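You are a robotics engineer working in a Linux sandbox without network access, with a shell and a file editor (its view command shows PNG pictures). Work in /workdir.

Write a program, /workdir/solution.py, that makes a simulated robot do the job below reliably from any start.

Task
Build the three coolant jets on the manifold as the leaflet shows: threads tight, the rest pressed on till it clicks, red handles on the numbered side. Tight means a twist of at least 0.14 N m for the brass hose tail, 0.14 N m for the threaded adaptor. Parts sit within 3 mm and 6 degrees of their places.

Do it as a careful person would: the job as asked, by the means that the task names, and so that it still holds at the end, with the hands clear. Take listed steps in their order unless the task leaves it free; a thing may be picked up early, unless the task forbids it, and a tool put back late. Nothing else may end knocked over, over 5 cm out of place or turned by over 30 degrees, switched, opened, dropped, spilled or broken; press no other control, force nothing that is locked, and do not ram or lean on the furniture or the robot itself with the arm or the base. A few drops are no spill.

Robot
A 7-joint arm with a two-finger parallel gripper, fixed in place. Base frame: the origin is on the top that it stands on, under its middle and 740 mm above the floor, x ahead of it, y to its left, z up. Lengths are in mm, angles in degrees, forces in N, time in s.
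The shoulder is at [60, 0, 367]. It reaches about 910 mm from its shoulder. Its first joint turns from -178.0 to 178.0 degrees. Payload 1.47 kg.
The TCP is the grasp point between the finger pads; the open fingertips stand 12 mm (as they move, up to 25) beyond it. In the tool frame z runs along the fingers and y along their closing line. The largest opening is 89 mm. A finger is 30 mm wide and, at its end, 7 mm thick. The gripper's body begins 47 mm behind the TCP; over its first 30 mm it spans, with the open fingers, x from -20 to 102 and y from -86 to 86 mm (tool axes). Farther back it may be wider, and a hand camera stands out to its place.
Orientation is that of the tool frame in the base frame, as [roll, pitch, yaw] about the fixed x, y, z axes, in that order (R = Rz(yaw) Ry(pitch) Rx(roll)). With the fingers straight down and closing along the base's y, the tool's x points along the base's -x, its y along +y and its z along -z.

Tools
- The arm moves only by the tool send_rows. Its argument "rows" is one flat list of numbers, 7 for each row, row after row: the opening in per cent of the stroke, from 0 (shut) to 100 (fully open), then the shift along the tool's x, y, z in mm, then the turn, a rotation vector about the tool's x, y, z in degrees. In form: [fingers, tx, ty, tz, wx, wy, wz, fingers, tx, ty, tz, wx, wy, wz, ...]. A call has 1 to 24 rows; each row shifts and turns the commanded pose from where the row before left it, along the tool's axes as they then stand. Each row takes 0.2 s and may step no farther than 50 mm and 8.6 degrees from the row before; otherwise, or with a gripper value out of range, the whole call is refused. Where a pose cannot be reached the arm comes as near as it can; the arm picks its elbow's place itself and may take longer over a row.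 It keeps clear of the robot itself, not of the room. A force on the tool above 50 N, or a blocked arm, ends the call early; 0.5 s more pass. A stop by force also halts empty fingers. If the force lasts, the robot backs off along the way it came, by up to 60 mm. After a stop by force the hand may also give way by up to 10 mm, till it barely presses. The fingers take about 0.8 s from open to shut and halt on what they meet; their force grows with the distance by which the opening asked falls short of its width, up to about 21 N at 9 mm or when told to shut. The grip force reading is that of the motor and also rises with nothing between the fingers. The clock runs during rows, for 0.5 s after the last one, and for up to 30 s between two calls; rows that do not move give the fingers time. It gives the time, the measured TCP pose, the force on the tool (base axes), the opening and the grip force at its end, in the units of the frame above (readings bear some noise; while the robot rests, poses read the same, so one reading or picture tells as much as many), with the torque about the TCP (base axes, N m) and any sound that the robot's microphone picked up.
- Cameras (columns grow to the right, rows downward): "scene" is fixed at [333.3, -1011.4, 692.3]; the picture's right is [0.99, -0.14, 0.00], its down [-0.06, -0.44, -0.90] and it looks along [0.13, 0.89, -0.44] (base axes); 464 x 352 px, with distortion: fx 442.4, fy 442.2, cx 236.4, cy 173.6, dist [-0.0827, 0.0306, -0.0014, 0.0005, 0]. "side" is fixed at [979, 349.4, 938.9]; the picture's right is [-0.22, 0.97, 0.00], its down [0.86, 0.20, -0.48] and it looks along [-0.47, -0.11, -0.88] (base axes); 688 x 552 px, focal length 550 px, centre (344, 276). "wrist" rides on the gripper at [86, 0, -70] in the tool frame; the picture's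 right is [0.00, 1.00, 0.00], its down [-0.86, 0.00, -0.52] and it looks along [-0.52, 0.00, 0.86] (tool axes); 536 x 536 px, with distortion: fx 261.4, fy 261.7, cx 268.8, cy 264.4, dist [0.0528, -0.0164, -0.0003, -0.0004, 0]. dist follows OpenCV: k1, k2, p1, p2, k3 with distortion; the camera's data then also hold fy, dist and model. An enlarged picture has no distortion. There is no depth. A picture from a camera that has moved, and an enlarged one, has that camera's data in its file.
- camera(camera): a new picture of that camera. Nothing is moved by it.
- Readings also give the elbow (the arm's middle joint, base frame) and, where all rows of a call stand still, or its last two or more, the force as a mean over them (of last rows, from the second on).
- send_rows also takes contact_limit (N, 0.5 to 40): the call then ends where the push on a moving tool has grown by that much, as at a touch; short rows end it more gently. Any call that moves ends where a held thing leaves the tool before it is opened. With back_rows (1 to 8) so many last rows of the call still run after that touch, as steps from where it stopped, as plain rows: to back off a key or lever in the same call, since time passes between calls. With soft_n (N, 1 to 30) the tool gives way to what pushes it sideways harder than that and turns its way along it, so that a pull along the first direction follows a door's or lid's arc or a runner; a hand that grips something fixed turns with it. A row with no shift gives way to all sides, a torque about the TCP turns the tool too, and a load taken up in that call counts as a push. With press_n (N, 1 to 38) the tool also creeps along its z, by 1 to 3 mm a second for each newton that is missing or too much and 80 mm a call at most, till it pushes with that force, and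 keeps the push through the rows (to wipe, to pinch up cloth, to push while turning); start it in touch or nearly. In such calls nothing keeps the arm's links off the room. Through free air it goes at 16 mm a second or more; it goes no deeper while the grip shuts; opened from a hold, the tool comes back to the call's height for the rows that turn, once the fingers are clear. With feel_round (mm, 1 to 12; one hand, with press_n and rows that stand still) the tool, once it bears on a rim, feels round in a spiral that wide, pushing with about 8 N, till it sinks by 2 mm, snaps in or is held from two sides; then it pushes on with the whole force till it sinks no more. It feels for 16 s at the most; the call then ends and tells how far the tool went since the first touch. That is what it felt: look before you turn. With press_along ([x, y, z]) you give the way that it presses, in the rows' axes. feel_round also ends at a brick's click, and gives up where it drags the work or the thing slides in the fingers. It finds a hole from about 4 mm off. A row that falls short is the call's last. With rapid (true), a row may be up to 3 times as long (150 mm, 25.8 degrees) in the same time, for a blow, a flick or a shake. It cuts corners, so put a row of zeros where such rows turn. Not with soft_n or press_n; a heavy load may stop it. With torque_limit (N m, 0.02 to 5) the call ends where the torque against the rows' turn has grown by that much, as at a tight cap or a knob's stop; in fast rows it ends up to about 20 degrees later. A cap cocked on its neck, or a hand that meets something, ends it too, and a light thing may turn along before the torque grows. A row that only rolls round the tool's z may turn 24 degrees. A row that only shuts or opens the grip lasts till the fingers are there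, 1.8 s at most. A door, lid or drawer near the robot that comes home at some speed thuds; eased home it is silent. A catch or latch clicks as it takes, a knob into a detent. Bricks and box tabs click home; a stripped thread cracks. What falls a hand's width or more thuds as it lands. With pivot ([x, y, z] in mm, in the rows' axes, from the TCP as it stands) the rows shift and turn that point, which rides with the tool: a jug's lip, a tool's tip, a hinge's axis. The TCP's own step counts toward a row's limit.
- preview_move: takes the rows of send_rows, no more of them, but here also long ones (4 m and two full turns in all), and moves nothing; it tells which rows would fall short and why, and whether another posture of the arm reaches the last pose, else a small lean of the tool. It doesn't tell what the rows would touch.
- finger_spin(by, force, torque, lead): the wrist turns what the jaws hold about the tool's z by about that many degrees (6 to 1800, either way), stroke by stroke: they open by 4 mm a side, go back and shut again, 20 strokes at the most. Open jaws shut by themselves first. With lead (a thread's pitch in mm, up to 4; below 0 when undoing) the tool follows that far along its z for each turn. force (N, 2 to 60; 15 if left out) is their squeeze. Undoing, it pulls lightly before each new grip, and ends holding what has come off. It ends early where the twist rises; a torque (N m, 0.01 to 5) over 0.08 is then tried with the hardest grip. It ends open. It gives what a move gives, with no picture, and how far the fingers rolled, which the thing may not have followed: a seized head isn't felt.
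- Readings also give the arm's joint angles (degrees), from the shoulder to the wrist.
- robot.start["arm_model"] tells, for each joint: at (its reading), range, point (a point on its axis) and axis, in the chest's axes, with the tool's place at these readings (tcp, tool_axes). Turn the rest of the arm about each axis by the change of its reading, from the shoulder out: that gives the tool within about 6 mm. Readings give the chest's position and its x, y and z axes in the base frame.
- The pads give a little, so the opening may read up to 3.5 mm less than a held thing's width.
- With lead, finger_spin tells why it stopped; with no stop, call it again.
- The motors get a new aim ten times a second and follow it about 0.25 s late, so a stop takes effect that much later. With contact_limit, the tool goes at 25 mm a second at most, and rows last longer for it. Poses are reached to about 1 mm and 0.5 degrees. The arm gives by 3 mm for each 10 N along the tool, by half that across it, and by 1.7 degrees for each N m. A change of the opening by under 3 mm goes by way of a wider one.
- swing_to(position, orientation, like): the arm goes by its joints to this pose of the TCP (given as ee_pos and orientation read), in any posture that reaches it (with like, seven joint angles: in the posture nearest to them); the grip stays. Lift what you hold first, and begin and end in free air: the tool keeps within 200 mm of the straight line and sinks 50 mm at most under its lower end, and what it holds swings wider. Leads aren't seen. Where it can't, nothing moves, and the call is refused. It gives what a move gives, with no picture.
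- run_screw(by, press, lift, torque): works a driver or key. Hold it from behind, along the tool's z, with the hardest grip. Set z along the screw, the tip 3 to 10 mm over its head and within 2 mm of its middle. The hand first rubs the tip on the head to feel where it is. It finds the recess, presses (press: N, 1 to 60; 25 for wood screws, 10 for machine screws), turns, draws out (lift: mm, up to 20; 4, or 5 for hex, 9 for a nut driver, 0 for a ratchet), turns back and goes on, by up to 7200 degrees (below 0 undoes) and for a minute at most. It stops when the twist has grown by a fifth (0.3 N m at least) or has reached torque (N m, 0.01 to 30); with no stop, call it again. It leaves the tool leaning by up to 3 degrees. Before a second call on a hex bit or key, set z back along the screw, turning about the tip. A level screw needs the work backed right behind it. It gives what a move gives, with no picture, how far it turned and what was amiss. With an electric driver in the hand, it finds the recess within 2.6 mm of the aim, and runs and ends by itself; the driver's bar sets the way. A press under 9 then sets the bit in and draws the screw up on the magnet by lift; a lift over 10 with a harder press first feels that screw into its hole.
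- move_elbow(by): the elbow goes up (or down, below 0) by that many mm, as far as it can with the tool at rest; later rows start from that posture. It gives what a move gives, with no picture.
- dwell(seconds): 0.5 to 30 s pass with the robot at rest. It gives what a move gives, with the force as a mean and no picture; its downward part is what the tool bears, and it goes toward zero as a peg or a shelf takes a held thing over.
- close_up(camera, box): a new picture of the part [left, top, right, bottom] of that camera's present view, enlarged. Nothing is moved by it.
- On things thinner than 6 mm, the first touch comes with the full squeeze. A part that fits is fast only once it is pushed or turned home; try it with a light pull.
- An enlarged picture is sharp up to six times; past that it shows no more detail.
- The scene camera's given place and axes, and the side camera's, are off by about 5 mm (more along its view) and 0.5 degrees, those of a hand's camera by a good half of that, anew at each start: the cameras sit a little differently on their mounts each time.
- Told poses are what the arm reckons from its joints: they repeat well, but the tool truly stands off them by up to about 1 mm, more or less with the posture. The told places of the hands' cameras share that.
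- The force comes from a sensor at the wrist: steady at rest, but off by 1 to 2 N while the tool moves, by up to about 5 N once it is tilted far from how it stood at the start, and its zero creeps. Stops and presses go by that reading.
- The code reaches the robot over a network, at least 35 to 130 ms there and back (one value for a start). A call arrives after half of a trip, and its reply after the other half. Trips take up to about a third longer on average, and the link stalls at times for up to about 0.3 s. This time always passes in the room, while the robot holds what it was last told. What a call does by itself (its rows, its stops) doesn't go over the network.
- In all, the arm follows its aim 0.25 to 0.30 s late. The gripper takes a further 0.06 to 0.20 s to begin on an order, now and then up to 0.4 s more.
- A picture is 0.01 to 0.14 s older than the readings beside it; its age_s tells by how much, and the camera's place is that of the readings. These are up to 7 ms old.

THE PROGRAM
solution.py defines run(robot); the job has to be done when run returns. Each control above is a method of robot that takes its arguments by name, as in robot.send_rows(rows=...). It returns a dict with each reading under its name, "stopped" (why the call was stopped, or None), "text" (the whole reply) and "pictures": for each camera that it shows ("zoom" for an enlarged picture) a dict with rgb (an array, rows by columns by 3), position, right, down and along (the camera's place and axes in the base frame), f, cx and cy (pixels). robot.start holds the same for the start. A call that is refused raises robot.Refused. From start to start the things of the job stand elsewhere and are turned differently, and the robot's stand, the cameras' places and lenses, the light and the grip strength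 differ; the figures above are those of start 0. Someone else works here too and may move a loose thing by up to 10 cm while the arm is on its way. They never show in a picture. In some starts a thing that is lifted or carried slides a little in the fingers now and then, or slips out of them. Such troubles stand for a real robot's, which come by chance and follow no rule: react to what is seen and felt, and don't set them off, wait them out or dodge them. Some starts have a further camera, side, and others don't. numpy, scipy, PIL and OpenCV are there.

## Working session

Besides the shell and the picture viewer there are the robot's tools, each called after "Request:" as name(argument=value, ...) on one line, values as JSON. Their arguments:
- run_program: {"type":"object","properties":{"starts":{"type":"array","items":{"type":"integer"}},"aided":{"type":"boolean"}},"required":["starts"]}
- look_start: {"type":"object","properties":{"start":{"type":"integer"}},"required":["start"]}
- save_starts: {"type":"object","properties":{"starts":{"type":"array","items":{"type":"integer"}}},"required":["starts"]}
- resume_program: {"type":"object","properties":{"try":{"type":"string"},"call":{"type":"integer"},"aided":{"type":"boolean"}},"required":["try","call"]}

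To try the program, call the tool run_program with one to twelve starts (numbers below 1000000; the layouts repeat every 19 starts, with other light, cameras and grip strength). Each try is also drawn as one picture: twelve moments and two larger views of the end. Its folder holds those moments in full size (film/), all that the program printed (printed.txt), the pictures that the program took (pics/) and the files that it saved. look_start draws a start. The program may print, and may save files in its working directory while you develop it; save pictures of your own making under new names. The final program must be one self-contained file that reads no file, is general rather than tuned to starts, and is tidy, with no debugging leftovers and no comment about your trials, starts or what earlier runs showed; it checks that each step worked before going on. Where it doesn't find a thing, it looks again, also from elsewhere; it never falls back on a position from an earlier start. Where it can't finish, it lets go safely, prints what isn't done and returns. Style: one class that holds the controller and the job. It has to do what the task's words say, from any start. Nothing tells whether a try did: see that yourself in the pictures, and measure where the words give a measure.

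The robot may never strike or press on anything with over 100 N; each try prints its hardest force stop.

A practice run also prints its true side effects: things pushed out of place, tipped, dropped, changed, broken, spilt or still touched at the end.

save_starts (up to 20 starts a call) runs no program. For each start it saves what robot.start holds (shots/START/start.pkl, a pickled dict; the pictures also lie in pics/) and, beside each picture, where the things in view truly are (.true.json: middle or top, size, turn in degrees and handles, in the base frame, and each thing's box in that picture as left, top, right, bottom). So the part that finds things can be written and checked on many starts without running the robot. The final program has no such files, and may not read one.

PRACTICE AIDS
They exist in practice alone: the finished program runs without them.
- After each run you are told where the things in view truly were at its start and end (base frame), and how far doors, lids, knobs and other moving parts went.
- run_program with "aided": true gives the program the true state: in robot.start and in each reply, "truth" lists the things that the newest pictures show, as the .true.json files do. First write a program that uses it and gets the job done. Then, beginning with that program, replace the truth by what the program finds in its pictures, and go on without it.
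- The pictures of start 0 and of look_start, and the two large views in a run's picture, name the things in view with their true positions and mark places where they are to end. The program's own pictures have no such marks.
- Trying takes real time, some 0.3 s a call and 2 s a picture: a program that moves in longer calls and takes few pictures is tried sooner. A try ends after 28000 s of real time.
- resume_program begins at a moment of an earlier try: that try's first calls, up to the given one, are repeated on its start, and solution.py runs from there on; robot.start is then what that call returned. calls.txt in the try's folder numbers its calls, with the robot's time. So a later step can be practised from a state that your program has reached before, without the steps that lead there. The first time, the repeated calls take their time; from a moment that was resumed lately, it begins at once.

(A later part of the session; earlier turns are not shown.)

```bash
cd /workdir; cat dev/src/10_head.py dev/src/20_shapes.py dev/src/30_vision.py
```

```text
"""Builds three coolant jets on a manifold. Lengths are in mm, angles in degrees.

A tool pose is (x, y, z, yaw, tilt): the closing line stays level, the hand camera looks toward
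yaw, and a positive tilt raises the camera's side of the hand. A thing's pose is the place of its
foot and a rotation whose z runs from the foot to the top.
"""
from itertools import islice
from types import SimpleNamespace as Record

import cv2
import numpy as np
from scipy.optimize import least_squares
from scipy.spatial import ConvexHull
from scipy.spatial.transform import Rotation

UP = np.array([0.0, 0.0, 1.0])
FINGERS_DOWN = np.diag([-1.0, 1.0, -1.0])
STROKE = 89.0
FINGERTIP = 24.8
PORT_PITCH = 70.0
BLOCK_TOP = 36.0
PLATE_TOP = 6.0
STRIP_TOP = 12.0
ELBOW_ROOM = 160.0
LEAST_TILT, MOST_TILT = -42.0, 66.0
LYING_LEAN = 97.0
TRAVEL_FLOOR = 62.0
THREAD_FREE = 6.0
THREAD_DEPTH = 10.0
THREAD_LEAD = 1.33
THREAD_TURN = 1080.0
TIGHT = 0.21
SPIN_STROKE = 120.0
SNAP_DEPTH = 11.5
LIGHT_PULL = 2.5
CLEARANCE = 22.0
JOINT = 6.2


class Setback(Exception):
    """A step did not go as planned and has to be taken again."""


# Geometry

def turn(axis, angle):
    """Rotation matrices about a coordinate axis (0, 1 or 2) for one angle or an array of them."""
    angle = np.radians(angle)
    i, j = (axis + 1) % 3, (axis + 2) % 3
    matrix = np.zeros(np.shape(angle) + (3, 3))
    matrix[..., axis, axis] = 1
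    matrix[..., i, i] = matrix[..., j, j] = np.cos(angle)
    matrix[..., j, i] = np.sin(angle)
    matrix[..., i, j] = -np.sin(angle)
    return matrix


def rotvec(vector):
    return Rotation.from_rotvec(vector, degrees=True).as_matrix()


def wrap(angle, period=360.0):
    return (angle + period / 2) % period - period / 2


def heading(vector):
    return np.degrees(np.arctan2(vector[..., 1], vector[..., 0]))


def level(angle):
    """The level unit vector with this heading."""
    return turn(2, angle)[..., 0]


def length(vector):
    return np.linalg.norm(vector, axis=-1)


def unit(vector):
    return vector / np.maximum(length(vector), 1e-9)[..., None]


def tool_axes(pose):
    pose = np.asarray(pose, float)
    return turn(2, pose[..., 3]) @ FINGERS_DOWN @ turn(1, pose[..., 4])


def raised(pose, by):
    return pose + np.array([0, 0, by, 0, 0])


# Shapes: a turned profile of (z, radius), prisms of (corners, z from, z to), rings of (x, z, radius)

def ball(centre):
    return [(centre + z, np.sqrt(9.75 ** 2 - z * z)) for z in (-6.5, -4.6, -2.4, 0, 2, 3.8, 5.3)]


def socket(z):
    return [(z, 12.2), (z + 1.5, 12.75), (z + 9, 12.75), (z + 13, 11.3), (z + 17.7, 7.3)]


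def oblong(half_x, half_y, y=0.0):
    return np.array([[half_x, y - half_y], [half_x, y + half_y], [-half_x, y + half_y], [-half_x, y - half_y]])


def shape(profile=(), prisms=(), rings=(), **facts):
    profile = np.array(profile, float).reshape(-1, 2)
    return Record(profile=profile, prisms=prisms, rings=rings, **facts)


def part_shape(name, colour, profile, bore, prisms=(), **facts):
    height, rim = profile[-1]
    return shape(profile, prisms, [(0, height, rim), (0, height, bore)], name=name, colour=colour,
                 height=height, **facts)


HEXAGON = level(30.0 + 60 * np.arange(6))[:, :2] * 12.5 / np.cos(np.pi / 6)
THREAD = [(0, 7.3), (1, 7.8), (10, 7.8)]
BARBS = [(21, 5.6), (25.9, 5.6), (26, 6.6), (33, 5.6), (33.1, 6.6), (40, 5.6), (40.1, 6.6), (46.6, 5.6)]

# A part's grip is the height of the fingertips over its foot, its lean one from which it rights itself.
TAIL = part_shape("brass hose tail", "yellow", THREAD + BARBS, 4.3, [(HEXAGON, 10, 21)],
                  symmetry=60, grip=12, lean=8)
ADAPTOR = part_shape("threaded adaptor", "black", THREAD + [(21, 7.3)] + ball(31.2), 6, [(HEXAGON, 10, 21)],
                     symmetry=60, grip=12, lean=8)
VALVE = part_shape("coolant valve", "black",
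                   socket(0)[:-1] + [(14, 11.4), (32.5, 11.4), (34.5, 9.8), (34.6, 7.3)] + ball(45.2), 6,
                   [(oblong(2.5, 3.6, -16.9), 14.5, 35.5)], symmetry=360, grip=16, lean=12)
GREY = part_shape("long grey hose piece", "grey", socket(0) + [(20.4, 8.5)] + socket(20.5) + ball(47.2), 6,
                  symmetry=0, grip=19, lean=12)
GREEN = part_shape("short green hose piece", "green", socket(0) + ball(26.7), 6, symmetry=0, grip=2, lean=24)
NOZZLE = part_shape("yellow nozzle", "yellow", socket(0) + [(38, 4.2)], 2.9, symmetry=0, grip=2, lean=30)
STEPS = [(TAIL, [0])] + [(form, [1, 2, 3]) for form in (ADAPTOR, VALVE, GREY, GREEN, NOZZLE)]

MANIFOLD = shape(prisms=[(oblong(159.5, 34.2), 0, PLATE_TOP), (oblong(129.5, 18.7), PLATE_TOP, BLOCK_TOP)],
                 rings=[(PORT_PITCH * (i - 1.5), BLOCK_TOP, 9.0) for i in range(4)])
PORT = shape(rings=[(0, 0, 9.0)])
STRIP = shape(prisms=[(oblong(112.5, 20), 0, STRIP_TOP)],
              rings=[(57.5 * (i - 1.5), STRIP_TOP, 8.7) for i in range(4)])
LEAFLET = shape(prisms=[(oblong(210.5, 151, 151), -0.3, 0)], lean=60.0)


def threaded(form):
    return form.symmetry == 60


def inside(form, points):
    """Which points, in the shape's own frame, lie within it."""
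    z = points[..., 2]
    hit = np.zeros(z.shape, bool)
    if len(form.profile):
        radius = np.interp(z, *form.profile.T, left=0, right=0)
        hit |= length(points[..., :2]) < radius - 0.15
    for corners, low, high in form.prisms:
        sides = unit(np.roll(corners, -1, 0) - corners)
        normals = np.c_[sides[:, 1], -sides[:, 0]]
        within = (points[..., :2] @ normals.T < (corners * normals).sum(1) - 0.15).all(-1)
        hit |= within & (z > low + 0.15) & (z < high - 0.15)
    return hit


def outline(form, eye, spacing):
    """Points and tangents of the edges that show from eye, all in the shape's own frame."""
    points, tangents = [], []

    def circle(x, z, radius):
        way = level(np.linspace(0, 360, max(16, int(2 * np.pi * radius / min(spacing, 2))), endpoint=False))
        return way * radius + [x, 0, z], np.cross(UP, way) * 2 * np.pi * radius / len(way), way

    def line(a, b):
        count = max(1, int(round(length(b - a) / spacing)))
        points.append(a + np.outer((np.arange(count) + 0.5) / count, b - a))
        tangents.append(np.tile((b - a) / count, (count, 1)))

    for x, z, radius in form.rings:
        if eye[2] > z:
            rim, along, _ = circle(x, z, radius)
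            points.append(rim)
            tangents.append(along)
    if len(form.profile):
        steps = np.diff(np.vstack([[0, 0], form.profile, [form.height, 0]]), axis=0)
        for i, (z, radius) in enumerate(form.profile):
            (dz0, dr0), (dz1, dr1) = steps[i], steps[i + 1]
            faint = np.hypot(dz0, dr0) < 1.05
            if dr0 * dz1 > dr1 * dz0 and not faint and not (dz1 == 0 and eye[2] > z):
                rim, along, way = circle(0, z, radius)
                below = ((way * dz0 - UP * dr0) * (eye - rim)).sum(1) > 0
                above = ((way * dz1 - UP * dr1) * (eye - rim)).sum(1) > 0
                keep = (below != above) | (below & above & (i == 0))
                points.append(rim[keep])
                tangents.append(along[keep])
            if dz1 > 0.5:
                cosine = (radius - dr1 / dz1 * (z - eye[2])) / max(length(eye[:2]), 1e-6)
                for side in (1, -1) if abs(cosine) < 1 else ():
                    way = level(heading(eye) + side * np.degrees(np.arccos(cosine)))
                    line(way * radius + UP * z, way * (radius + dr1) + UP * (z + dz1))
    for corners, low, high in form.prisms:
        corners = np.c_[corners, np.zeros(len(corners))]
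        following = np.roll(corners, -1, 0)
        facing = (np.cross(following - corners, UP) * (eye - corners)).sum(1) > 0
        for i, (a, b) in enumerate(zip(corners, following)):
            if facing[i] or eye[2] > high:
                line(a + UP * high, b + UP * high)
            if facing[i] or eye[2] < low:
                line(a + UP * low, b + UP * low)
            if facing[i] != facing[i - 1]:
                line(a + UP * low, a + UP * high)
    points, tangents = np.vstack(points), np.vstack(tangents)
    rays = points[:, None] + unit(eye - points)[:, None] * np.arange(0.8, 50, 1.5)[:, None]
    shown = ~inside(form, rays).any(1)
    return points[shown], tangents[shown]


# Pictures

def make_view(picture):
    axes = np.array([picture["right"], picture["down"], picture["along"]], float).T
    return Record(rgb=np.asarray(picture["rgb"]), eye=np.array(picture["position"], float), axes=axes,
                  focal=np.array([picture["f"], picture.get("fy", picture["f"])], float),
                  centre=np.array([picture["cx"], picture["cy"]], float), dist=picture.get("dist"),
                  free=None, cache={})


def project(view, points):
    local = (points - view.eye) @ view.axes
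    flat = local[..., :2] / np.maximum(local[..., 2:], 1e-3)
    if view.dist is not None:
        k1, k2, p1, p2 = view.dist[:4]
        x, y = np.moveaxis(np.clip(flat, -1.8, 1.8), -1, 0)
        r2 = x * x + y * y
        gain = 1 + k1 * r2 + k2 * r2 * r2
        flat = np.stack([x * gain + 2 * p1 * x * y + p2 * (r2 + 2 * x * x),
                         y * gain + 2 * p2 * x * y + p1 * (r2 + 2 * y * y)], -1)
    return np.clip(flat * view.focal + view.centre, -2e4, 2e4)


def on_plane(view, pixels, z):
    """Where these pixels of an undistorted view meet the level plane at height z."""
    flat = (np.asarray(pixels, float) - view.centre) / view.focal
    rays = np.concatenate([flat, np.ones_like(flat[..., :1])], -1) @ view.axes.T
    return view.eye + rays * ((z - view.eye[2]) / np.minimum(rays[..., 2:], -0.02))


def scale_at(view, point):
    """Pixels per mm."""
    return view.focal[0] / max((point - view.eye) @ view.axes[:, 2], 1.0)


def sample(image, pixels):
    grid = pixels.astype(np.float32).reshape(len(pixels), -1, 2)
    values = cv2.remap(image, grid[..., 0], grid[..., 1], cv2.INTER_LINEAR)
    return values.reshape(pixels.shape[:-1] + image.shape[2:])


def in_sight(view, pixels):
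    free = np.ones(view.rgb.shape[:2], np.float32) if view.free is None else view.free
    return sample(free, pixels) > 0.99


def tone(rgb):
    return np.log(rgb.astype(np.float32) + 12)


def greenness(rgb):
    tones = tone(rgb)
    return tones[..., 1] - 0.7 * tones[..., 0] - 0.3 * tones[..., 2]


def gradients(view, blur):
    """Colour gradients, and a field of doubled edge directions that saturates above the grain."""
    blur = float(np.clip(round(blur * 2) / 2, 0.7, 4))
    if blur not in view.cache:
        smooth = cv2.GaussianBlur(tone(view.rgb), (0, 0), blur)
        gx, gy = cv2.Sobel(smooth, -1, 1, 0), cv2.Sobel(smooth, -1, 0, 1)
        xx, yy, xy = (gx * gx).sum(2), (gy * gy).sum(2), (gx * gy).sum(2)
        floor = 8 * np.median(xx + yy) + 0.004 / blur ** 2
        field = np.dstack([xx - yy, 2 * xy]) / (xx + yy + floor)[..., None]
        if view.free is not None:
            field *= view.free[..., None]
        view.cache[blur] = Record(gx=gx, gy=gy, floor=floor, field=field.astype(np.float32))
    return view.cache[blur]


def contour(view, form, foot, axes, spacing=1.2):
    """A shape's edges in a view: own points, pixels, normals, and weights that add up to 1."""
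    points, tangents = outline(form, (view.eye - foot) @ axes, spacing)
    pixels = project(view, points @ axes.T + foot)
    along = project(view, (points + 0.1 * tangents) @ axes.T + foot) - pixels
    normals = unit(along)[:, ::-1] * [1, -1]
    return Record(points=points, pixels=pixels, normals=normals, weights=length(along) / length(along).sum(),
                  doubled=np.c_[normals[:, 0] ** 2 - normals[:, 1] ** 2, 2 * normals.prod(1)])


def match(view, edges, blur, reach):
    """The shift in pixels at which a contour lies best on the picture's edges, and its score."""
    field = gradients(view, blur).field
    step = max(1.0, blur * 0.8)
    offsets = np.arange(-int(reach / step), int(reach / step) + 1) * step
    shifts = np.stack(np.meshgrid(offsets, offsets), -1).reshape(-1, 2)
    shifts = shifts[length(shifts) <= reach + 1e-6]
    values = sample(field, shifts[:, None] + edges.pixels)
    scores = values.reshape(len(shifts), -1) @ (edges.doubled * edges.weights[:, None]).ravel().astype(np.float32)
    return shifts[scores.argmax()], float(scores.max())


def agreement(view, edges, blur):
    """How well the unhidden part of a contour lies on edges (at most 1)."""
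    weights = edges.weights * in_sight(view, edges.pixels)
    values = (sample(gradients(view, blur).field, edges.pixels) * edges.doubled).sum(1)
    return float(values @ weights / max(weights.sum(), 0.6))


def nearest_edges(view, edges, blur, reach):
    """For each contour point the picture's edge next to it, and a weight for how clear that is."""
    grads = gradients(view, blur)
    offsets = np.linspace(-reach, reach, 25)
    pixels = edges.pixels[:, None] + offsets[:, None] * edges.normals[:, None]
    across = length(sample(grads.gx, pixels) * edges.normals[:, None, :1]
                    + sample(grads.gy, pixels) * edges.normals[:, None, 1:])
    peaks = (across[:, 1:-1] >= across[:, :-2]) & (across[:, 1:-1] > across[:, 2:])
    merit = peaks * np.sqrt(across[:, 1:-1]) * np.exp(-(offsets[1:-1] / reach) ** 2 * 1.5)
    best, rows = merit.argmax(1) + 1, np.arange(len(pixels))
    before, top, after = (across[rows, best + k] for k in (-1, 0, 1))
    fine = np.clip(0.5 * (after - before) / np.maximum(2 * top - before - after, 1e-6), -0.5, 0.5)
    found = pixels[rows, best] + (fine * (offsets[1] - offsets[0]))[:, None] * edges.normals
    clear = np.clip((sample(grads.field, found) * edges.doubled).sum(1), 0, 1)
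    return found, clear * edges.weights * peaks.any(1) * in_sight(view, found)


def refine(view, form, foot, axes, shifts, turns, spacing=1.2, reaches=(2.0, 1.2, 0.7, 0.5)):
    """Draws a pose onto the picture's edges, free to shift along and turn about the given directions."""
    pivot = UP * getattr(form, "height", 0) / 2
    scale = scale_at(view, foot + axes @ pivot)
    blur = 0.2 * scale
    shifts, turns = np.reshape(shifts, (-1, 3)), np.reshape(turns, (-1, 3))
    for reach in reaches:
        edges = contour(view, form, foot, axes, spacing)
        reach = max(reach * scale, 1.5 + reach)
        found, weights = nearest_edges(view, edges, blur, reach)
        middle = foot + axes @ pivot
        arms = (edges.points - pivot) @ axes.T
        moves = [np.tile(way, (len(arms), 1)) for way in shifts] + [np.cross(way, arms) / 12 for way in turns]
        slopes = np.stack([((project(view, middle + arms + 0.1 * move) - edges.pixels) * edges.normals).sum(1)
                           for move in moves], 1) * 10
        errors = ((found - edges.pixels) * edges.normals).sum(1)
        change = np.zeros(len(moves))
        for width in (0.6, 0.4, 0.25, 0.25):
            robust = weights / (1 + ((errors - slopes @ change) / (width * reach)) ** 2)
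            normal = slopes.T @ (slopes * robust[:, None]) + np.eye(len(moves)) * 1e-4 * scale ** 2
            change = np.linalg.solve(normal, slopes.T @ (robust * errors))
        axes = rotvec(np.degrees(change[len(shifts):] @ turns / 12)) @ axes
        foot = middle + change[:len(shifts)] @ shifts - axes @ pivot
    score = agreement(view, contour(view, form, foot, axes, spacing), blur)
    return Record(form=form, foot=foot, axes=axes, score=score)


def seek(view, form, poses, reach, spacing=1.5, grain=0.5, keep=1):
    """Slides each pose over the level plane to where it matches best; gives the best few."""
    results = []
    for foot, axes in poses:
        middle = foot + axes[:, 2] * getattr(form, "height", 0) / 2
        scale = scale_at(view, middle)
        shift, score = match(view, contour(view, form, foot, axes, spacing), grain * scale, reach * scale)
        moved = on_plane(view, project(view, middle) + shift, middle[2]) - middle
        results.append(Record(form=form, foot=foot + moved, axes=axes, score=score))
    return sorted(results, key=lambda fit: -fit.score)[:keep]


def green_bars(view, shoulder):
    """Places within reach where a view shows a green bar like the manifold's plate: (score, middle, yaw)."""
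    cell = 4.0
    steps = np.arange(-210, 210) * cell
    grid = np.dstack([*np.meshgrid(steps + shoulder[0], steps + shoulder[1]), np.full((420, 420), PLATE_TOP)])
    pixels = project(view, grid)
    seen = in_sight(view, pixels) & (unit(grid - view.eye) @ view.axes[:, 2] > 0.5)
    if seen.sum() < 100:
        return []
    green = sample(greenness(view.rgb), pixels)
    green = np.clip(cv2.GaussianBlur((green - np.median(green[seen])) * seen, (0, 0), 1), 0, 0.25)
    window = np.dstack(np.meshgrid(np.arange(-50, 51), np.arange(-50, 51))) * cell
    yaws = np.arange(0, 180, 5.0)
    scores = []
    for yaw in yaws:
        along, across = np.moveaxis(window @ turn(2, yaw)[:2, :2], -1, 0)
        masks = [(abs(along - at) < 52) & (abs(across) < 32) for at in (-104, 0, 104)]
        masks.append((abs(along) < 195) & (abs(across) < 80) & ((abs(across) > 48) | (abs(along) > 170)))
        *thirds, around = [cv2.filter2D(green, -1, (mask / mask.sum()).astype(np.float32)) for mask in masks]
        scores.append((np.min(thirds, 0) + np.mean(thirds, 0)) / 2 - around)
    best = np.max(scores, 0) * (abs(length(grid[..., :2] - shoulder[:2]) - 460) < 260)
    bars = []
    for _ in range(2):
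        i, j = np.unravel_index(best.argmax(), best.shape)
        bars.append((float(best[i, j]), grid[i, j] * [1, 1, 0], yaws[np.argmax([s[i, j] for s in scores])]))
        best[length(grid - grid[i, j]) < 160] = 0
    return bars
```

```bash
cd /workdir; cat dev/src/35_parts.py dev/src/60_survey.py dev/src/65_map.py
```

```text
# Parts in pictures

def surface(form):
    """Points round a shape, in its own frame: one convex group for each stretch of it."""
    rims = [level(np.arange(0, 360, 22.5)) * radius + UP * z for z, radius in form.profile]
    groups = [np.vstack(pair) for pair in zip(rims, rims[1:])]
    return groups + [np.vstack([np.c_[corners, np.full(len(corners), z)] for z in ends])
                     for corners, *ends in form.prisms]


def points_of(thing):
    return np.vstack(surface(thing.form)) @ thing.axes.T + thing.foot


def middle_of(thing):
    return thing.foot + thing.axes[:, 2] * thing.form.height / 2


def lean_of(thing):
    return np.degrees(np.arccos(np.clip(thing.axes[2, 2], -1, 1)))


def standing(thing):
    return lean_of(thing) < 18


def apart(part, others):
    return all(length(middle_of(part) - middle_of(other)) > 20 for other in others)


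def covered(view, groups):
    """The pixels that convex groups of points cover."""
    mask = np.zeros(view.rgb.shape[:2], np.uint8)
    for points in groups:
        points = points[(points - view.eye) @ view.axes[:, 2] > 15]
        if len(points) > 2:
            cv2.fillConvexPoly(mask, cv2.convexHull(project(view, points).round().astype(np.int32)), 1)
    return mask


def silhouette(view, thing):
    return covered(view, [points @ thing.axes.T + thing.foot for points in surface(thing.form)])


def wholly_shown(view, thing):
    return in_sight(view, project(view, points_of(thing))).mean() > 0.85


def widened(mask, pixels):
    size = 2 * max(1, int(round(abs(pixels)))) + 1
    kernel = cv2.getStructuringElement(cv2.MORPH_ELLIPSE, (size, size))
    return (cv2.dilate if pixels > 0 else cv2.erode)(mask, kernel)


def yellowness(rgb):
    tones = tone(rgb)
    return tones[..., :2].mean(-1) - tones[..., 2]


def redness(rgb):
    tones = tone(rgb)
    return tones[..., 0] - 1.5 * tones[..., 1] + 0.5 * tones[..., 2]


def judge(view, thing):
    """A fit's score, lessened as far as the picture lacks the thing's colour at its place."""
    scale = scale_at(view, thing.foot)
    mask = silhouette(view, thing)
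    body = view.rgb[widened(mask, -scale) * view.free > 0]
    around = view.rgb[(widened(mask, 12 * scale) - widened(mask, 3 * scale)) * view.free > 0]
    if len(body) < 20 or len(around) < 20:
        return 0.0
    yellow, green = np.median(yellowness(body)), np.median(greenness(body))
    light = np.median(tone(body).mean(1)) - np.median(tone(around).mean(1))
    plain = yellow < 0.4 and abs(green) < 0.17
    share = {"yellow": yellow > 0.6, "green": green > 0.22 and yellow < 0.5,
             "grey": plain * (light + 0.68) / 0.3, "black": plain * -light / 0.2}[thing.form.colour]
    return thing.score * float(np.clip(share, 0, 1))


def busy_spots(view, scale, hidden):
    """Pixels round which edges run in all directions, as they do on a small part, the busiest first."""
    busy = 0
    for size in (scale, 1.6 * scale):
        field = gradients(view, 0.6 * size).field * (1 - hidden)[..., None]
        busy = np.maximum(busy, cv2.GaussianBlur(length(field), (0, 0), 6 * size)
                          - length(cv2.GaussianBlur(field, (0, 0), 6 * size)))
    peaks = (busy == cv2.dilate(busy, np.ones((int(10 * scale) * 2 + 1,) * 2))) & (busy > 0.2)
    return np.argwhere(peaks)[np.argsort(-busy[peaks])][:, ::-1].astype(float)


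def likely_shapes(view, pixel, scale):
    """The shapes whose colour shows round a pixel."""
    mask = cv2.circle(np.zeros(view.rgb.shape[:2], np.uint8), pixel.astype(int).tolist(), int(13 * scale), 1, -1)
    patch = view.rgb[mask > 0]
    yellow = yellowness(patch) > 0.75
    green = (greenness(patch) > 0.27) & ~yellow
    shapes = [TAIL, NOZZLE] * bool(yellow.mean() > 0.15) + [GREEN] * bool(green.mean() > 0.15)
    return shapes + [ADAPTOR, VALVE, GREY] * bool((yellow | green).mean() < 0.4)


def turn_handle(view, valve):
    """Turns a valve about its axis till its handle covers the red in the picture; tells how well it does."""
    red = np.clip((redness(view.rgb) - 0.35) * 4, 0, 1) * view.free
    *body, handle = surface(VALVE)
    hull = covered(view, [points @ valve.axes.T + valve.foot for points in body])
    reach = covered(view, [np.vstack([handle @ (valve.axes @ turn(2, by)).T for by in range(0, 360, 30)]) + valve.foot])
    red = red * widened(reach, 2)
    options = []
    for by in range(0, 360, 8):
        axes = valve.axes @ turn(2, by)
        mask = covered(view, [handle @ axes.T + valve.foot]) * view.free
        if (view.eye - middle_of(valve)) @ axes[:, 1] > 0:
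            mask = mask * (1 - hull)
        options.append(((red * mask).sum() / (np.maximum(red, mask).sum() + 10), axes))
    overlap, valve.axes = max(options, key=lambda option: option[0])
    return overlap


def fit_standing(view, form, foot, reach):
    """The best fit of a part that stands upright near a place."""
    yaws = range(0, 60, 15) if threaded(form) else [0]
    fit = seek(view, form, [(foot, turn(2, yaw)) for yaw in yaws], reach, grain=0.7)[0]
    fit = refine(view, form, fit.foot, fit.axes, np.eye(3)[:2], [UP] * threaded(form), reaches=(2, 1))
    if form is VALVE:
        turn_handle(view, fit)
    return refine(view, form, fit.foot, fit.axes, np.eye(3)[:2], [UP] * bool(form.symmetry), reaches=(1.2, 0.7, 0.5))


def fit_lying(view, form, middle, reach):
    """The best fit of a part that lies on its side near a place of the surface under it."""
    def resting(fit):
        lowest = (np.vstack(surface(form)[:len(form.profile)]) @ fit.axes[2]).min() + fit.foot[2]
        at = middle_of(fit)
        fit.foot = fit.foot + on_plane(view, project(view, at), at[2] - lowest + middle[2]) - at
        return fit

    poses = []
    for yaw in range(0, 360, 15):
        axes = turn(2, yaw) @ turn(1, LYING_LEAN)
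        poses.append((middle + UP * 11.5 - axes[:, 2] * form.height / 2, axes))
    fits = []
    for fit in seek(view, form, poses, reach, spacing=2, grain=0.9, keep=2):
        for reaches in ((2.5, 1.5), (1.2, 0.8), (0.7, 0.5)):
            turns = [UP, unit(np.cross(UP, fit.axes[:, 2]))] + [fit.axes[:, 2]] * bool(form.symmetry)
            fit = resting(refine(view, form, fit.foot, fit.axes, np.eye(3)[:2], turns, reaches=reaches))
            if form is VALVE and reaches[0] > 2:
                turn_handle(view, fit)
        fits.append(fit)
    return max(fits, key=lambda fit: fit.score)
    # Finding the manifold and the fixed things

    def find_manifold(self):
        bars = [bar for picture in self.robot.start["pictures"].values()
                for bar in green_bars(make_view(picture), self.shoulder)]
        bars.sort(key=lambda bar: -bar[0])
        self.take_posture(np.clip(self.bearing(bars[0][1]), -75, 75) if bars else 0.0)
        for sideways in (0, 60, -60, 120, -120, None):
            for _, middle, yaw in bars[:4]:
                view = self.look(middle, 230, 480)
                if view is None:
                    continue
                poses = [(middle, turn(2, yaw + by)) for by in np.arange(-15, 15.1, 1.5)]
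                fit = seek(view, MANIFOLD, poses, 90, spacing=6, grain=1.8)[0]
                fit = refine(view, MANIFOLD, fit.foot, fit.axes, np.eye(3), [UP], 4, (6, 4, 2.5, 1.5))
                if fit.score > 0.45:
                    return fit, view
            if sideways is not None:
                self.move(np.r_[self.pose[:3], self.bearing(self.tcp) + 180 + sideways, 10])
                bars = green_bars(self.snap(self.tcp * [1, 1, 0], 2000), self.shoulder)
        return None, None

    def calibrate(self, fit, views):
        """Fits the manifold's place and the error of the camera's mount to several views together."""
        def manifold(values):
            return np.r_[values[:2], 0], turn(2, values[2])

        def errors(values):
            foot, axes = manifold(values)
            parts = [((project(self.aim(view, values[3:]), edges.points @ axes.T + foot) - found)
                      * edges.normals).sum(1) * np.sqrt(weights * len(weights)) / scale_at(view, foot)
                     for view, (edges, found, weights) in zip(views, observed)]
            return np.concatenate(parts + [values[3:] * [0.1, 0.1, 0.1, 2, 2, 2]])

        values = np.r_[fit.foot[:2], heading(fit.axes[:, 0]), self.mount_error]
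        foot, axes = manifold(values)
        fits = []
        for view in views:
            rough = seek(view, MANIFOLD, [(foot, axes)], 14, spacing=4, grain=1.2)[0]
            fits.append(refine(view, MANIFOLD, rough.foot, axes, np.eye(3), [UP], 4, (4, 3, 2, 1.2)))
        for reach in (1.5, 1.2, 1.0):
            observed = []
            for view, each in zip(views, fits):
                edges = contour(view, MANIFOLD, each.foot, each.axes, 4)
                observed.append((edges, *nearest_edges(view, edges, 1.0, 1.5 + reach * scale_at(view, foot))))
            values = least_squares(errors, values, loss="soft_l1", f_scale=0.4).x
            errors(values)
            foot, axes = manifold(values)
            fits = [Record(form=MANIFOLD, foot=foot, axes=axes)] * len(views)
        self.mount_error = values[3:]
        return fits[0]

    @staticmethod
    def lettering(view, manifold, side):
        """How strongly the block's long face on this side (1 or -1) shows dark signs under the ports."""
        along, z = np.meshgrid(np.arange(-14, 14, 0.5), np.arange(13, 31, 0.5))
        contrasts = []
        for x, _, _ in MANIFOLD.rings:
            face = np.dstack([along + x, np.full(z.shape, side * 18.7), z])
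            pixels = project(view, face @ manifold.axes.T + manifold.foot)
            if in_sight(view, pixels).all():
                patch = cv2.GaussianBlur(sample(tone(view.rgb).mean(2), pixels), (0, 0), 1)
                contrasts.append(np.median(patch) - np.percentile(patch, 3))
        return np.median(contrasts) if contrasts else 0.0

    def find_leaflet(self):
        """Finds the leaflet, and bars the room behind it and beyond the work for the hand and the arm."""
        foot, axes = self.manifold.foot, self.manifold.axes
        poses = [(foot + axes[:, 1] * 190, axes @ turn(2, by) @ turn(0, LEAFLET.lean)) for by in np.arange(-24, 24.1, 2)]
        for sideways in (0, 25, -25):
            yaws = heading(axes[:, 1]) + sideways + np.array([0, 20, -20, 40, -40])
            view = self.look(foot + axes @ [0, 230, 80], 330, 480, yaws, (0, 10, -15), 28)
            if view is None:
                continue
            fit = seek(view, LEAFLET, poses, 130, spacing=8, grain=2.5)[0]
            fit = refine(view, LEAFLET, fit.foot, fit.axes, np.eye(3)[:2], [UP], 6, (12, 8, 5, 3))
            if fit.score > 0.4:
                self.leaflet = fit
                self.fixtures.append(solid(fit.foot + fit.axes @ [0, 150, -70], (215, 156, 72), fit.axes))
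                depth = (fit.foot - foot) @ axes[:, 1] + 200
                break
        else:
            depth = 150
        along = (self.shoulder - foot) @ axes[:, 0]
        self.bounds = [solid(foot + axes @ [0, depth + 200, 0], (2000, 200, 2000), axes)]
        self.bounds += [solid(foot + axes[:, 0] * side * (max(590, side * along + 250) + 200), (200, 2000, 2000), axes)
                        for side in (1, -1)]

    def find_fixtures(self):
        """Finds the manifold, its numbered side, and the strip and the leaflet beside it."""
        fit, first = self.find_manifold()
        if fit is None:
            return False
        close = {}
        for side, end in ((1, 1), (1, -1), (-1, -1), (-1, 1)):
            yaws = heading(fit.axes[:, 0]) + side * 90 + np.array([0, 20, -20, 40, -40, 60, -60])
            middle = fit.foot * [1, 1, 0] + fit.axes[:, 0] * end * 85 + UP * 25
            close[side, end] = self.look(middle, 90, 200, yaws, (0, -10, 10, 25), 29)
        close = {place: view for place, view in close.items() if view}
        if len(close) < 2:
            return False
        manifold = self.calibrate(fit, [first, *close.values()])
        if sum(side * (self.lettering(view, manifold, -side) - 0.2) for (side, _), view in close.items()) < 0:
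            manifold.axes = manifold.axes @ turn(2, 180)
        self.manifold = manifold
        self.fixtures = solids_of(manifold)
        poses = [(manifold.foot - manifold.axes[:, 1] * 100, manifold.axes @ turn(2, by)) for by in range(-12, 13, 2)]
        strip = seek(first, STRIP, poses, 60, spacing=5, grain=1.8)[0]
        strip = refine(first, STRIP, strip.foot, strip.axes, np.eye(3)[:2], [UP], 4, (5, 3, 2, 1.5))
        if strip.score > 0.4:
            self.strip = strip
            self.fixtures += solids_of(strip)
        self.ports = [Record(place=manifold.foot + manifold.axes @ [x, 0, z], parts=[]) for x, z, _ in MANIFOLD.rings]
        self.find_leaflet()
        return True


    # Keeping track of the loose parts

    def on_manifold(self, place):
        """A place in the manifold's own frame."""
        return (place - self.manifold.foot) @ self.manifold.axes

    def supports(self, place, margin):
        """The heights of the topmost surfaces within a margin of a place."""
        slack = {0.0: -np.inf}
        for thing in filter(None, (self.manifold, self.strip)):
            own = (place - thing.foot) @ thing.axes
            slack.update({high: (abs(own[:2]) - corners.max(0)).max() for corners, _, high in thing.form.prisms})
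        floor = max(z for z in slack if slack[z] < -margin)
        return [z for z in slack if z >= floor and slack[z] < margin]

    def identify(self, view, pixel):
        """The part that shows at a pixel, standing or lying, if there is one."""
        place = on_plane(view, pixel, 24.0)
        forms = likely_shapes(view, pixel, scale_at(view, place))
        best = Record(score=0.0)
        for fitter, rise, sure in ((fit_standing, 24.0, 0.7), (fit_lying, 12.0, 1.0)):
            for form in forms:
                for z in self.supports(place, 18):
                    fit = fitter(view, form, on_plane(view, pixel, z + rise) - UP * rise, 15)
                    if fit.score > best.score and z == max(self.supports(middle_of(fit), 5)):
                        fit.score = judge(view, fit)
                        best = max(best, fit, key=lambda each: each.score)
            if best.score > sure:
                break
        return best if best.score > 0.5 and wholly_shown(view, best) else None

    def parts_in(self, view, known=()):
        """The loose parts that a view shows, other than the known ones."""
        plate = self.fixtures[0]
        known = [*known, *self.built]
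        hidden = covered(view, [corners_of(body) for body in STAND + self.fixtures if body is not plate])
        for part in known:
            hidden |= silhouette(view, part)
        scale = scale_at(view, on_plane(view, np.array(hidden.shape[::-1]) / 2, 20.0))
        hidden = widened(hidden | (view.free < 1), 2 * scale)
        parts = []
        for pixel in busy_spots(view, scale, hidden):
            along, across, _ = self.on_manifold(on_plane(view, pixel, 24.0))
            if hidden[int(pixel[1]), int(pixel[0])] > 1 or abs(along) > 560 or not -240 < across < 400:
                continue
            part = self.identify(view, pixel)
            if part and apart(part, parts + known):
                parts.append(part)
                hidden[widened(silhouette(view, part), 3 * scale) > 0] = 2
        return parts

    def sees(self, view, places):
        """Which places on the bench a view shows so well that a part there would be found."""
        around = np.array([[18, 0, 0], [-18, 0, 0], [0, 18, 0], [0, -18, 0], [0, 0, 52]])
        shown = in_sight(view, project(view, places[:, None] + around)).all(1) & (places @ view.axes[:, 2] > view.eye @ view.axes[:, 2])
        return shown & ~blocked(view.eye, places + UP * 12, self.screens)

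    def notice(self, view):
        """Brings what is known of the loose parts up to date with a view."""
        held = [self.in_world(self.held, view)] if self.held else []
        kept, confirmed = [], []
        for part in self.loose:
            if wholly_shown(view, part):
                fit = fit_standing(view, part.form, part.foot, 6) if standing(part) else None
                if fit is None or judge(view, fit) < 0.68:
                    fit = self.identify(view, project(view, middle_of(part)))
                if fit and apart(fit, confirmed + held + self.built):
                    confirmed.append(fit)
                    continue
            kept.append(part)
        found = confirmed + self.parts_in(view, confirmed + held)
        for part in kept:
            if apart(part, found) and not self.sees(view, (middle_of(part) * [1, 1, 0])[None])[0]:
                found.append(part)
        self.loose = found

    def lacking(self):
        """The shapes of which fewer parts are known than the job needs."""
        known = self.loose + self.built + [self.held] * bool(self.held)
        return [form for form, ports in STEPS if sum(part.form is form for part in known) < len(ports)]

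    def search(self, near):
        """Looks over the bench, from a place outward, till no part is lacking or all has been seen twice."""
        cells = np.stack(np.meshgrid(np.arange(-500, 501, 25), np.arange(-200, 301, 25), 0), -1).reshape(-1, 3)
        cells = cells @ self.manifold.axes.T + self.manifold.foot
        column = cells[:, None] + UP * np.array([[20], [45], [70]])
        cells = cells[(distances(column, STAND + self.fixtures).min(1) > 10) & (self.radius(cells) < 900)]
        for half, distance, tilts in ((190, 400, (13, 0, 28, -15, -28, 45)), (130, 300, (-10, 30, 13, -28, 45))):
            unseen = cells
            while self.lacking() and len(unseen):
                crowd = (length(cells[:, None] - unseen) < half * 0.9).sum(1)
                target = cells[np.argmax(crowd * np.exp(-length(cells - near) / 500))]
                view = self.look(target + UP * 15, half, distance, tilts=tilts)
                left = unseen
                if view:
                    self.notice(view)
                    left = unseen[~self.sees(view, unseen)]
                if len(left) == len(unseen):
                    hard = unseen[length(unseen - target).argmin()]
                    view = self.look(hard + UP * 15, 100, 280, tilts=tilts)
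                    if view:
                        self.notice(view)
                    left = unseen[length(unseen - hard) > 70]
                unseen = left

    def footprint(self):
        """The edges of the area that what stands on the bench shows to be bench."""
        stood = [points_of(thing) for thing in (self.manifold, self.strip, self.leaflet, *self.loose) if thing]
        stood = np.vstack(stood + [corners_of(STAND[1])])
        return ConvexHull(stood[stood[:, 2] < 20, :2]).equations

    def survey(self):
        """Finds the fixed things and the parts; tells whether the manifold is among them."""
        for _ in range(3):
            try:
                if self.bounds or self.find_fixtures():
                    self.search(self.manifold.foot)
                    self.bench = self.footprint()
                    return True
            except Setback as setback:
                print(f"Looking again, as {setback.args[0]}.")
        return False
```

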